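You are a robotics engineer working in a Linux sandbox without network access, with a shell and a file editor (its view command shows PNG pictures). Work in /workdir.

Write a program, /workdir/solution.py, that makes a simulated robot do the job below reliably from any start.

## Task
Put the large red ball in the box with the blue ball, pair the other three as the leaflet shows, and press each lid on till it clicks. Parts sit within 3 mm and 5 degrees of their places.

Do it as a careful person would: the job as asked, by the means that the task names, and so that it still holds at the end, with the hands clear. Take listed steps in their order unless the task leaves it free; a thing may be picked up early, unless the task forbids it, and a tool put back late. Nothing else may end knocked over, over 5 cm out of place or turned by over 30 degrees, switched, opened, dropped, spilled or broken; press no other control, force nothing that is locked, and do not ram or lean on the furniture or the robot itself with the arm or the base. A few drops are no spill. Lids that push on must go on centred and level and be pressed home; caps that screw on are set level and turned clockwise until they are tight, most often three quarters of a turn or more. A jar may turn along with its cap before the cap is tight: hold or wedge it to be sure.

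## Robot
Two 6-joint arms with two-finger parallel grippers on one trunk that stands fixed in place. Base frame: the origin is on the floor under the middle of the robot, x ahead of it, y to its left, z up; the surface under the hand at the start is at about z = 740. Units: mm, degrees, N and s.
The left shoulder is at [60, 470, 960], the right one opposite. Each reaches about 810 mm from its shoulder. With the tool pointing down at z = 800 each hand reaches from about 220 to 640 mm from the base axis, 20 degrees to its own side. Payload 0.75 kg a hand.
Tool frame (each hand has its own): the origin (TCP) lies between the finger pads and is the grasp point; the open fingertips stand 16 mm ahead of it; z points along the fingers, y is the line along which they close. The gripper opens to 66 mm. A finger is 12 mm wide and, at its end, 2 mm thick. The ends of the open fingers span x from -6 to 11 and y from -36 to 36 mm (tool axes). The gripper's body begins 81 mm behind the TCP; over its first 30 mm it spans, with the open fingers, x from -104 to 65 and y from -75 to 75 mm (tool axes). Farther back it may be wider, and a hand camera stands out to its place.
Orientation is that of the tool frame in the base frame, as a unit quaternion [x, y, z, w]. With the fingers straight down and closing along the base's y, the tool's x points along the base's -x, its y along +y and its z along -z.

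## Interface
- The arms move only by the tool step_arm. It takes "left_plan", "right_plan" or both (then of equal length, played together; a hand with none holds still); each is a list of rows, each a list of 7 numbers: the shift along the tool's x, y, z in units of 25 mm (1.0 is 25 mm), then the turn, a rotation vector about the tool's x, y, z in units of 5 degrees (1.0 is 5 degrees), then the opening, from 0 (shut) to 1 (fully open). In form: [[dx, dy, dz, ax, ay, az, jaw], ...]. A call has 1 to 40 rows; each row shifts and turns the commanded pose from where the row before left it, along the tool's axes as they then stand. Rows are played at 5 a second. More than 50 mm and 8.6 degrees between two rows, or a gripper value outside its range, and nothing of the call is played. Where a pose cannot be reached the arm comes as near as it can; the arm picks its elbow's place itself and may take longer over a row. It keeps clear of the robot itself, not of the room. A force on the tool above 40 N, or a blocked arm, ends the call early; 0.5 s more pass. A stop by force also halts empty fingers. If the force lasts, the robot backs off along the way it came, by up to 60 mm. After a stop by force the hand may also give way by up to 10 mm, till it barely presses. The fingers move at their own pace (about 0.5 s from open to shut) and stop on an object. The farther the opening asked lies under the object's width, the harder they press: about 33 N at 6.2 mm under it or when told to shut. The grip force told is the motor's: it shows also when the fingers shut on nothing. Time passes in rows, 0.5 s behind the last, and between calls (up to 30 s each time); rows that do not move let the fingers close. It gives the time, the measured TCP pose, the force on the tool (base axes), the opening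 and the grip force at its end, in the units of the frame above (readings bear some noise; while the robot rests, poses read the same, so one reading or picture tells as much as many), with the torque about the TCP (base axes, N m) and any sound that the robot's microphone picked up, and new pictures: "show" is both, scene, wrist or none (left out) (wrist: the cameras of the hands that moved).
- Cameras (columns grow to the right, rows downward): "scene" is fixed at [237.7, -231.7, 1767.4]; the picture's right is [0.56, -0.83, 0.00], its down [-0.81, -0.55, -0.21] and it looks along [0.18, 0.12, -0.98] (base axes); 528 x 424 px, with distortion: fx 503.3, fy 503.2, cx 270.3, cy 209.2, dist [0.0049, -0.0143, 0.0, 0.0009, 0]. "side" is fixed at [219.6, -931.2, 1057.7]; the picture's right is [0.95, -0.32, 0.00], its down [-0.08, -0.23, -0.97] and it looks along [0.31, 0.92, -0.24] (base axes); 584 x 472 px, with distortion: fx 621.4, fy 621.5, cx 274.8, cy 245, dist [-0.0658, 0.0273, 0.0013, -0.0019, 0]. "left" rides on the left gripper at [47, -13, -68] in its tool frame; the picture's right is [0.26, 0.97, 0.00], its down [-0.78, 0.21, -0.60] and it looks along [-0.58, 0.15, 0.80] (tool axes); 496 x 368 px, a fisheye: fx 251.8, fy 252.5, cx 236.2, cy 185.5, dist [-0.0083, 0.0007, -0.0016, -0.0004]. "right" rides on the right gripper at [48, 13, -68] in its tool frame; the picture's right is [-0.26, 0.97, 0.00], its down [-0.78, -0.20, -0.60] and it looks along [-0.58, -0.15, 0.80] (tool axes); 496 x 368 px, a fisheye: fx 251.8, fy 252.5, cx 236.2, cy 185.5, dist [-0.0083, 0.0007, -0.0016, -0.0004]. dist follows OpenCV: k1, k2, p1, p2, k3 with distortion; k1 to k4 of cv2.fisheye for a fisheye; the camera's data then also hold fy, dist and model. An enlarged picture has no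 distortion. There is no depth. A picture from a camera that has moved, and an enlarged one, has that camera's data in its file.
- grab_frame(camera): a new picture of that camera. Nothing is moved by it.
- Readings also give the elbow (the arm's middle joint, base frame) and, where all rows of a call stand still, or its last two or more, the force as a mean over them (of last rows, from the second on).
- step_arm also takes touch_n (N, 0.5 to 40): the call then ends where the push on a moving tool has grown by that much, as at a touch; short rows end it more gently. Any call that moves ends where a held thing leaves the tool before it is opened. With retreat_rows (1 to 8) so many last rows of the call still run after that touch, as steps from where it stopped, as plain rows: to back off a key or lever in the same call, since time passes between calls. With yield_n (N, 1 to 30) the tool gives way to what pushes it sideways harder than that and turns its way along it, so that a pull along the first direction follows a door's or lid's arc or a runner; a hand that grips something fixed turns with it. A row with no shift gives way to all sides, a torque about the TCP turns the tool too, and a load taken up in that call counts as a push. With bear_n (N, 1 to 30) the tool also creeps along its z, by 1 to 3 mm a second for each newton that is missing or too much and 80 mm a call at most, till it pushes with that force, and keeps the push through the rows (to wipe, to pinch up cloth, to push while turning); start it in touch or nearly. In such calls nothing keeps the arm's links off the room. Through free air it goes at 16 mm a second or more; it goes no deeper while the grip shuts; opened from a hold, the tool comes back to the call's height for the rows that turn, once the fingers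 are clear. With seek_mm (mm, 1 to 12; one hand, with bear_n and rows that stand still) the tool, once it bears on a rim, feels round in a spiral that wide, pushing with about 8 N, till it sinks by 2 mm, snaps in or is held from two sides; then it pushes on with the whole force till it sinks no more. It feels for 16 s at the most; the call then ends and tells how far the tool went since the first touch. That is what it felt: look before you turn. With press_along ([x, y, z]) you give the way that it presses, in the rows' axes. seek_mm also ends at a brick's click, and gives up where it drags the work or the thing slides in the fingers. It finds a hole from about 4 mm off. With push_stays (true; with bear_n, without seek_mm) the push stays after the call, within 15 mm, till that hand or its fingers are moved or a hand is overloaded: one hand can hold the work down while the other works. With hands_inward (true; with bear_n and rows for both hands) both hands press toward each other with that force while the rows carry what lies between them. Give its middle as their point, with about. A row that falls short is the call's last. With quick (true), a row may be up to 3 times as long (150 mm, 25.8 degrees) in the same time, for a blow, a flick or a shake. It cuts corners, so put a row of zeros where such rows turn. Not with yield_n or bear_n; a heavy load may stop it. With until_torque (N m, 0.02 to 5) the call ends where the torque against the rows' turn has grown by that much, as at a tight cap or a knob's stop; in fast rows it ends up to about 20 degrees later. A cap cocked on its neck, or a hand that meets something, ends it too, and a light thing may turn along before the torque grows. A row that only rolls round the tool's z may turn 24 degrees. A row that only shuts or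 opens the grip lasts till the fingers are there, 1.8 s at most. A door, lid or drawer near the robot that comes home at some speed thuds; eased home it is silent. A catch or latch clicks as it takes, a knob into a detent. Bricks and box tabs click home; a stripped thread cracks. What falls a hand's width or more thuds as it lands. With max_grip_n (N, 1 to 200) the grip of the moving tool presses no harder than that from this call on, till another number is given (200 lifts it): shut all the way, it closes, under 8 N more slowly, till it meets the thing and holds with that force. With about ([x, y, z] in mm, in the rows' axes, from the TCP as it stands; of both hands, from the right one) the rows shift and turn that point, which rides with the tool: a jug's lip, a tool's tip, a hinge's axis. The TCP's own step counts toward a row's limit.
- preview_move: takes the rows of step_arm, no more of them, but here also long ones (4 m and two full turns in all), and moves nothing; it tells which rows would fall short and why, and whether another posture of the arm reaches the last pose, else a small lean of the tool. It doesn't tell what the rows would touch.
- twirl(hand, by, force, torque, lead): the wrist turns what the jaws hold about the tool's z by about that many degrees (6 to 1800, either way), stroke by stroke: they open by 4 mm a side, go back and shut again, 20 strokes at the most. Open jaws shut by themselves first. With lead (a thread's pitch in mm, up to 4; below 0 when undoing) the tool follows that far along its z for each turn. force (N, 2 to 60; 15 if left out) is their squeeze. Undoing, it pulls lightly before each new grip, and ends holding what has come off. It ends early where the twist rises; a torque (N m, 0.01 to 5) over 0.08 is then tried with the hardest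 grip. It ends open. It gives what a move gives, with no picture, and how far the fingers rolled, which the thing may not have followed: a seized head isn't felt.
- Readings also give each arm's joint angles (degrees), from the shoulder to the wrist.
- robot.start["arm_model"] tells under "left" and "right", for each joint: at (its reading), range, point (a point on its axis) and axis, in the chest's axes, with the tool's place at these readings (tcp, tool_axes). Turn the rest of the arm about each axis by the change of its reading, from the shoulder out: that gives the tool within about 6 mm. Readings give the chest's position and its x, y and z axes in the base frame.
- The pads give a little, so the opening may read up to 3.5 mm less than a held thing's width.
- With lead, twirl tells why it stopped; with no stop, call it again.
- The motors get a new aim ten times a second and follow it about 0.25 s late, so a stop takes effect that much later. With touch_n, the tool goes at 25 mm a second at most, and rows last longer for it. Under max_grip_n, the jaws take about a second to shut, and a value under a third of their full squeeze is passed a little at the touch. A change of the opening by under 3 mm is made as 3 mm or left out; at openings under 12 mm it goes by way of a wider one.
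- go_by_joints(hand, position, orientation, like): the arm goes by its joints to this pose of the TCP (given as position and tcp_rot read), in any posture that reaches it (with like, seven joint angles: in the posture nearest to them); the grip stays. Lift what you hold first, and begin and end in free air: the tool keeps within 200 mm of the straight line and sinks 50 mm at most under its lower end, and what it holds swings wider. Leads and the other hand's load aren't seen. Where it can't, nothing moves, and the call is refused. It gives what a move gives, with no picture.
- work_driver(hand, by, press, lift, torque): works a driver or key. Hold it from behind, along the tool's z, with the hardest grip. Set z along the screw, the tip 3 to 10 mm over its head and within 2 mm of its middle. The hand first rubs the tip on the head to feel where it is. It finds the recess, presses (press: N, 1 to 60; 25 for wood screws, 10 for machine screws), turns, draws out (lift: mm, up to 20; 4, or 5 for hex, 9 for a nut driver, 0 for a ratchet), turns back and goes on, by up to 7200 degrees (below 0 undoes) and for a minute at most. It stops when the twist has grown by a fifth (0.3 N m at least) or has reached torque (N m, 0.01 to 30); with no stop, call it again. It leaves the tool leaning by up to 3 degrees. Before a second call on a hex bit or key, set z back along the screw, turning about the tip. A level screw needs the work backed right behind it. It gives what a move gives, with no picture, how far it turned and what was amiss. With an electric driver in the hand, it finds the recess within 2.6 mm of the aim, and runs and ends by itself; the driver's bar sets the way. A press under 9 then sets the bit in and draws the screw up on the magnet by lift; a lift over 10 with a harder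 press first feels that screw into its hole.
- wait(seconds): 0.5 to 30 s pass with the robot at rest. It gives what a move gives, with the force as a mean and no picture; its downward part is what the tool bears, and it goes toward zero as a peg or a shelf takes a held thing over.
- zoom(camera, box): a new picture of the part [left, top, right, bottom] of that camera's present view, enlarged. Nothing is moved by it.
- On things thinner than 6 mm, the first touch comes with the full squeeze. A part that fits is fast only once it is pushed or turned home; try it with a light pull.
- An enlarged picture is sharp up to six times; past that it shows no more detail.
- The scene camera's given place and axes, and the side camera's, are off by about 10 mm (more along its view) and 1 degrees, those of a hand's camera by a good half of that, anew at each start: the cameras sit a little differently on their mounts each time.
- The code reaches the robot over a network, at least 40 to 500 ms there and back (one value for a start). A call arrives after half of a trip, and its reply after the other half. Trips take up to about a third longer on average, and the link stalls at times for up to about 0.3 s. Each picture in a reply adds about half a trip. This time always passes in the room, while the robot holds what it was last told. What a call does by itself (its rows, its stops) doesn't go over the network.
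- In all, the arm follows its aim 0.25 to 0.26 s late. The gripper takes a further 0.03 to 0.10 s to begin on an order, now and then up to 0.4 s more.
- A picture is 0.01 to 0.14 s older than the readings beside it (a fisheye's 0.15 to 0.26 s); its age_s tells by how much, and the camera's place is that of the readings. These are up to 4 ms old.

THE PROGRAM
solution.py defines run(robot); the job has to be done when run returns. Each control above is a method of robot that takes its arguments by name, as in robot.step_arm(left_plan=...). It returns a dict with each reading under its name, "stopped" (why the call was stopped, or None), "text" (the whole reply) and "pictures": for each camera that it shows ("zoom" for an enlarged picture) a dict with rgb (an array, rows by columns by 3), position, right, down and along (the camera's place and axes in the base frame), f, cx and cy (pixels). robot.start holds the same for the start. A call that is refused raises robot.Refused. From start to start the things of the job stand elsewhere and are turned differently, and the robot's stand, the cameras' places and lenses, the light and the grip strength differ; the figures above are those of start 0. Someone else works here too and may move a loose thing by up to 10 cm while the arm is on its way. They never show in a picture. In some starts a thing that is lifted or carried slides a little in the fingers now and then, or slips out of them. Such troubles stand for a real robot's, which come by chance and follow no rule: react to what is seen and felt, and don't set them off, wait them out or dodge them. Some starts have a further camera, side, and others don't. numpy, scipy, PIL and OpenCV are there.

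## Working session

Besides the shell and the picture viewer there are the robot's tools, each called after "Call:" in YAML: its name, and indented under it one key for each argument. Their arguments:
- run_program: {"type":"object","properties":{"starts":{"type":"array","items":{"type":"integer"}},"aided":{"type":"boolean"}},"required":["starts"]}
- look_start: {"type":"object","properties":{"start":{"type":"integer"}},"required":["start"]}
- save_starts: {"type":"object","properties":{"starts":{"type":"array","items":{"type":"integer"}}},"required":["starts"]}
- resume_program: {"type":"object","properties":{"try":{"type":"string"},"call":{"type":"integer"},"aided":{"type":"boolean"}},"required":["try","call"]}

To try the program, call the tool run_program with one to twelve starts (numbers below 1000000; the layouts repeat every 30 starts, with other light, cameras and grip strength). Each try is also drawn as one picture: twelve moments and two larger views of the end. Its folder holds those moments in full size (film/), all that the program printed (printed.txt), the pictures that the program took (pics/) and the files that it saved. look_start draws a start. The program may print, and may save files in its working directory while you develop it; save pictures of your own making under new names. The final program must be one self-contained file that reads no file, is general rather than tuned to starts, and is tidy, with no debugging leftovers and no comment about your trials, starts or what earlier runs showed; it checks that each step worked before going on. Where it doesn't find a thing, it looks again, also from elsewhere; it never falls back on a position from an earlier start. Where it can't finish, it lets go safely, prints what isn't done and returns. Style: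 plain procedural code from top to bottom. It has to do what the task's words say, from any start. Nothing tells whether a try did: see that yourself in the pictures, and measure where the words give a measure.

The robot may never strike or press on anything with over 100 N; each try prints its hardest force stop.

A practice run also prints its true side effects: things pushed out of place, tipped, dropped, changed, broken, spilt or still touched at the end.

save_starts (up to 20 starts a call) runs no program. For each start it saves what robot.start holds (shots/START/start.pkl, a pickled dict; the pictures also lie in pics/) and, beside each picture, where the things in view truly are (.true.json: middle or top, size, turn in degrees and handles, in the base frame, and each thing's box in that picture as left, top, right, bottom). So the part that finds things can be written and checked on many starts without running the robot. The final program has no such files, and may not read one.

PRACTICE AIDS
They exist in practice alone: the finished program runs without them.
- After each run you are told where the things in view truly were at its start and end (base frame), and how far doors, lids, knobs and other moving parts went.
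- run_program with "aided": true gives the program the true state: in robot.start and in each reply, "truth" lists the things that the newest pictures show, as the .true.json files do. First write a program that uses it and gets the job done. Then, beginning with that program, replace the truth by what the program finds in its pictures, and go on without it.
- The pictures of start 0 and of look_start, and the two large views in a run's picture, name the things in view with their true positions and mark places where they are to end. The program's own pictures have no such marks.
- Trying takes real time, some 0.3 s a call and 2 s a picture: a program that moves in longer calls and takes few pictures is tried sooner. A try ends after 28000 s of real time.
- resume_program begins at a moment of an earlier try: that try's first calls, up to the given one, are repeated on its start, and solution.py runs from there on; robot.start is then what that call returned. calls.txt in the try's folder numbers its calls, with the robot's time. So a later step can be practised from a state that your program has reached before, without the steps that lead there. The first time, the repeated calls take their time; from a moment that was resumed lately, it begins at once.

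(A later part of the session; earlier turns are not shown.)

View /workdir/tmp/m.png

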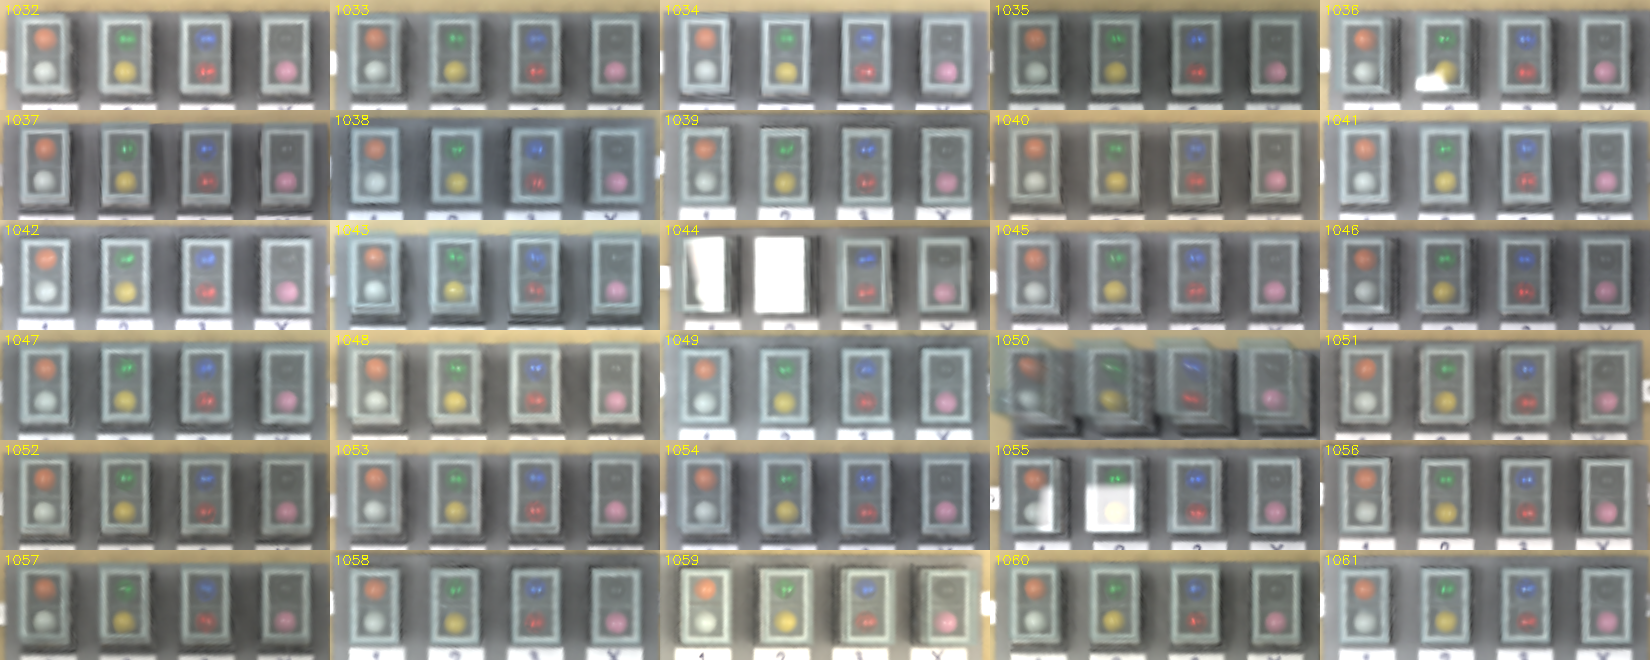

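View /workdir/tmp/m2.png

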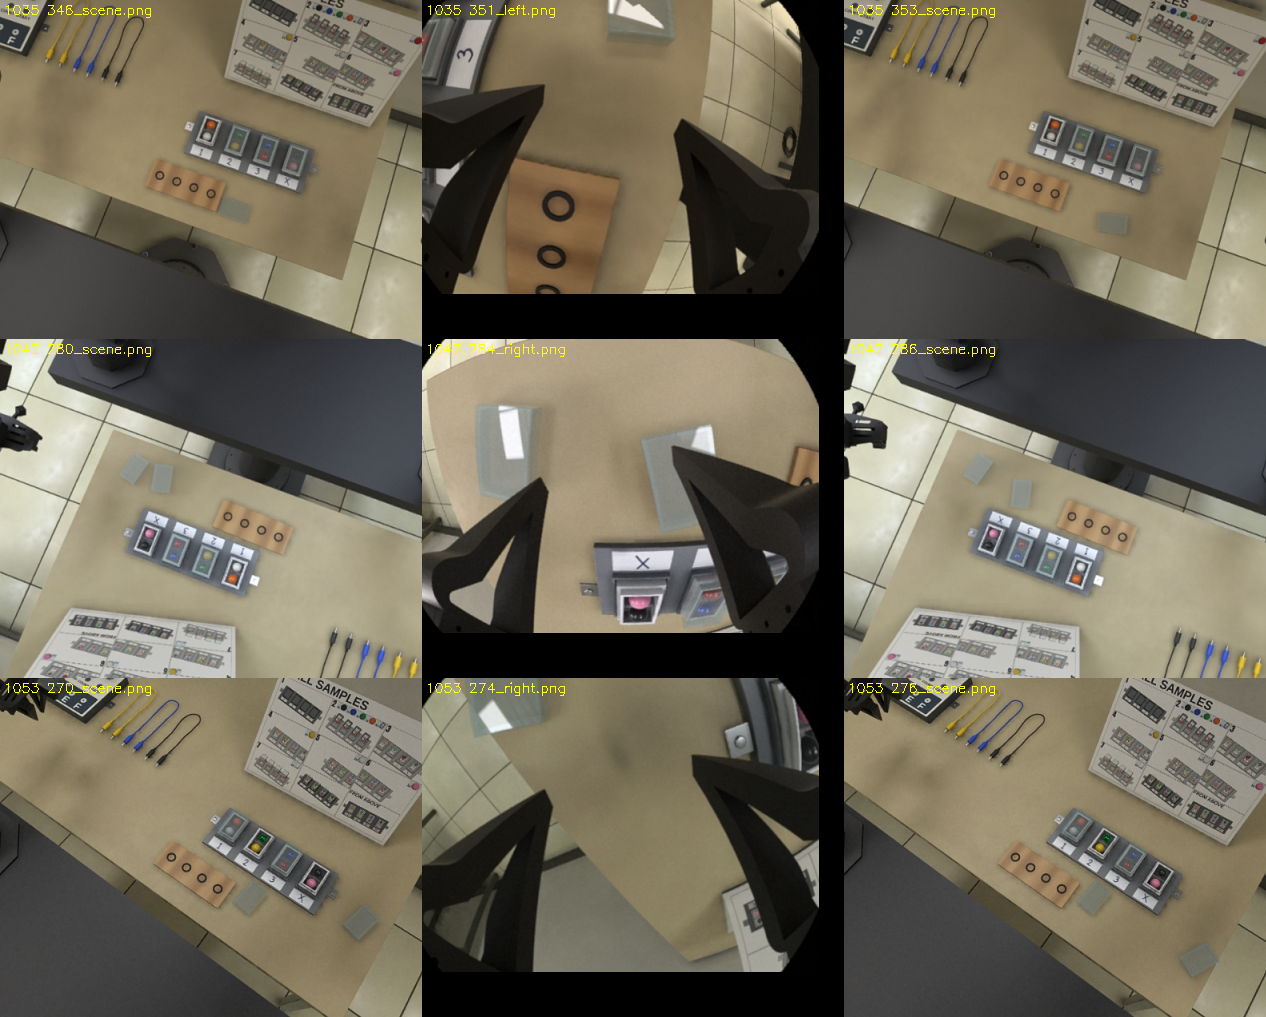

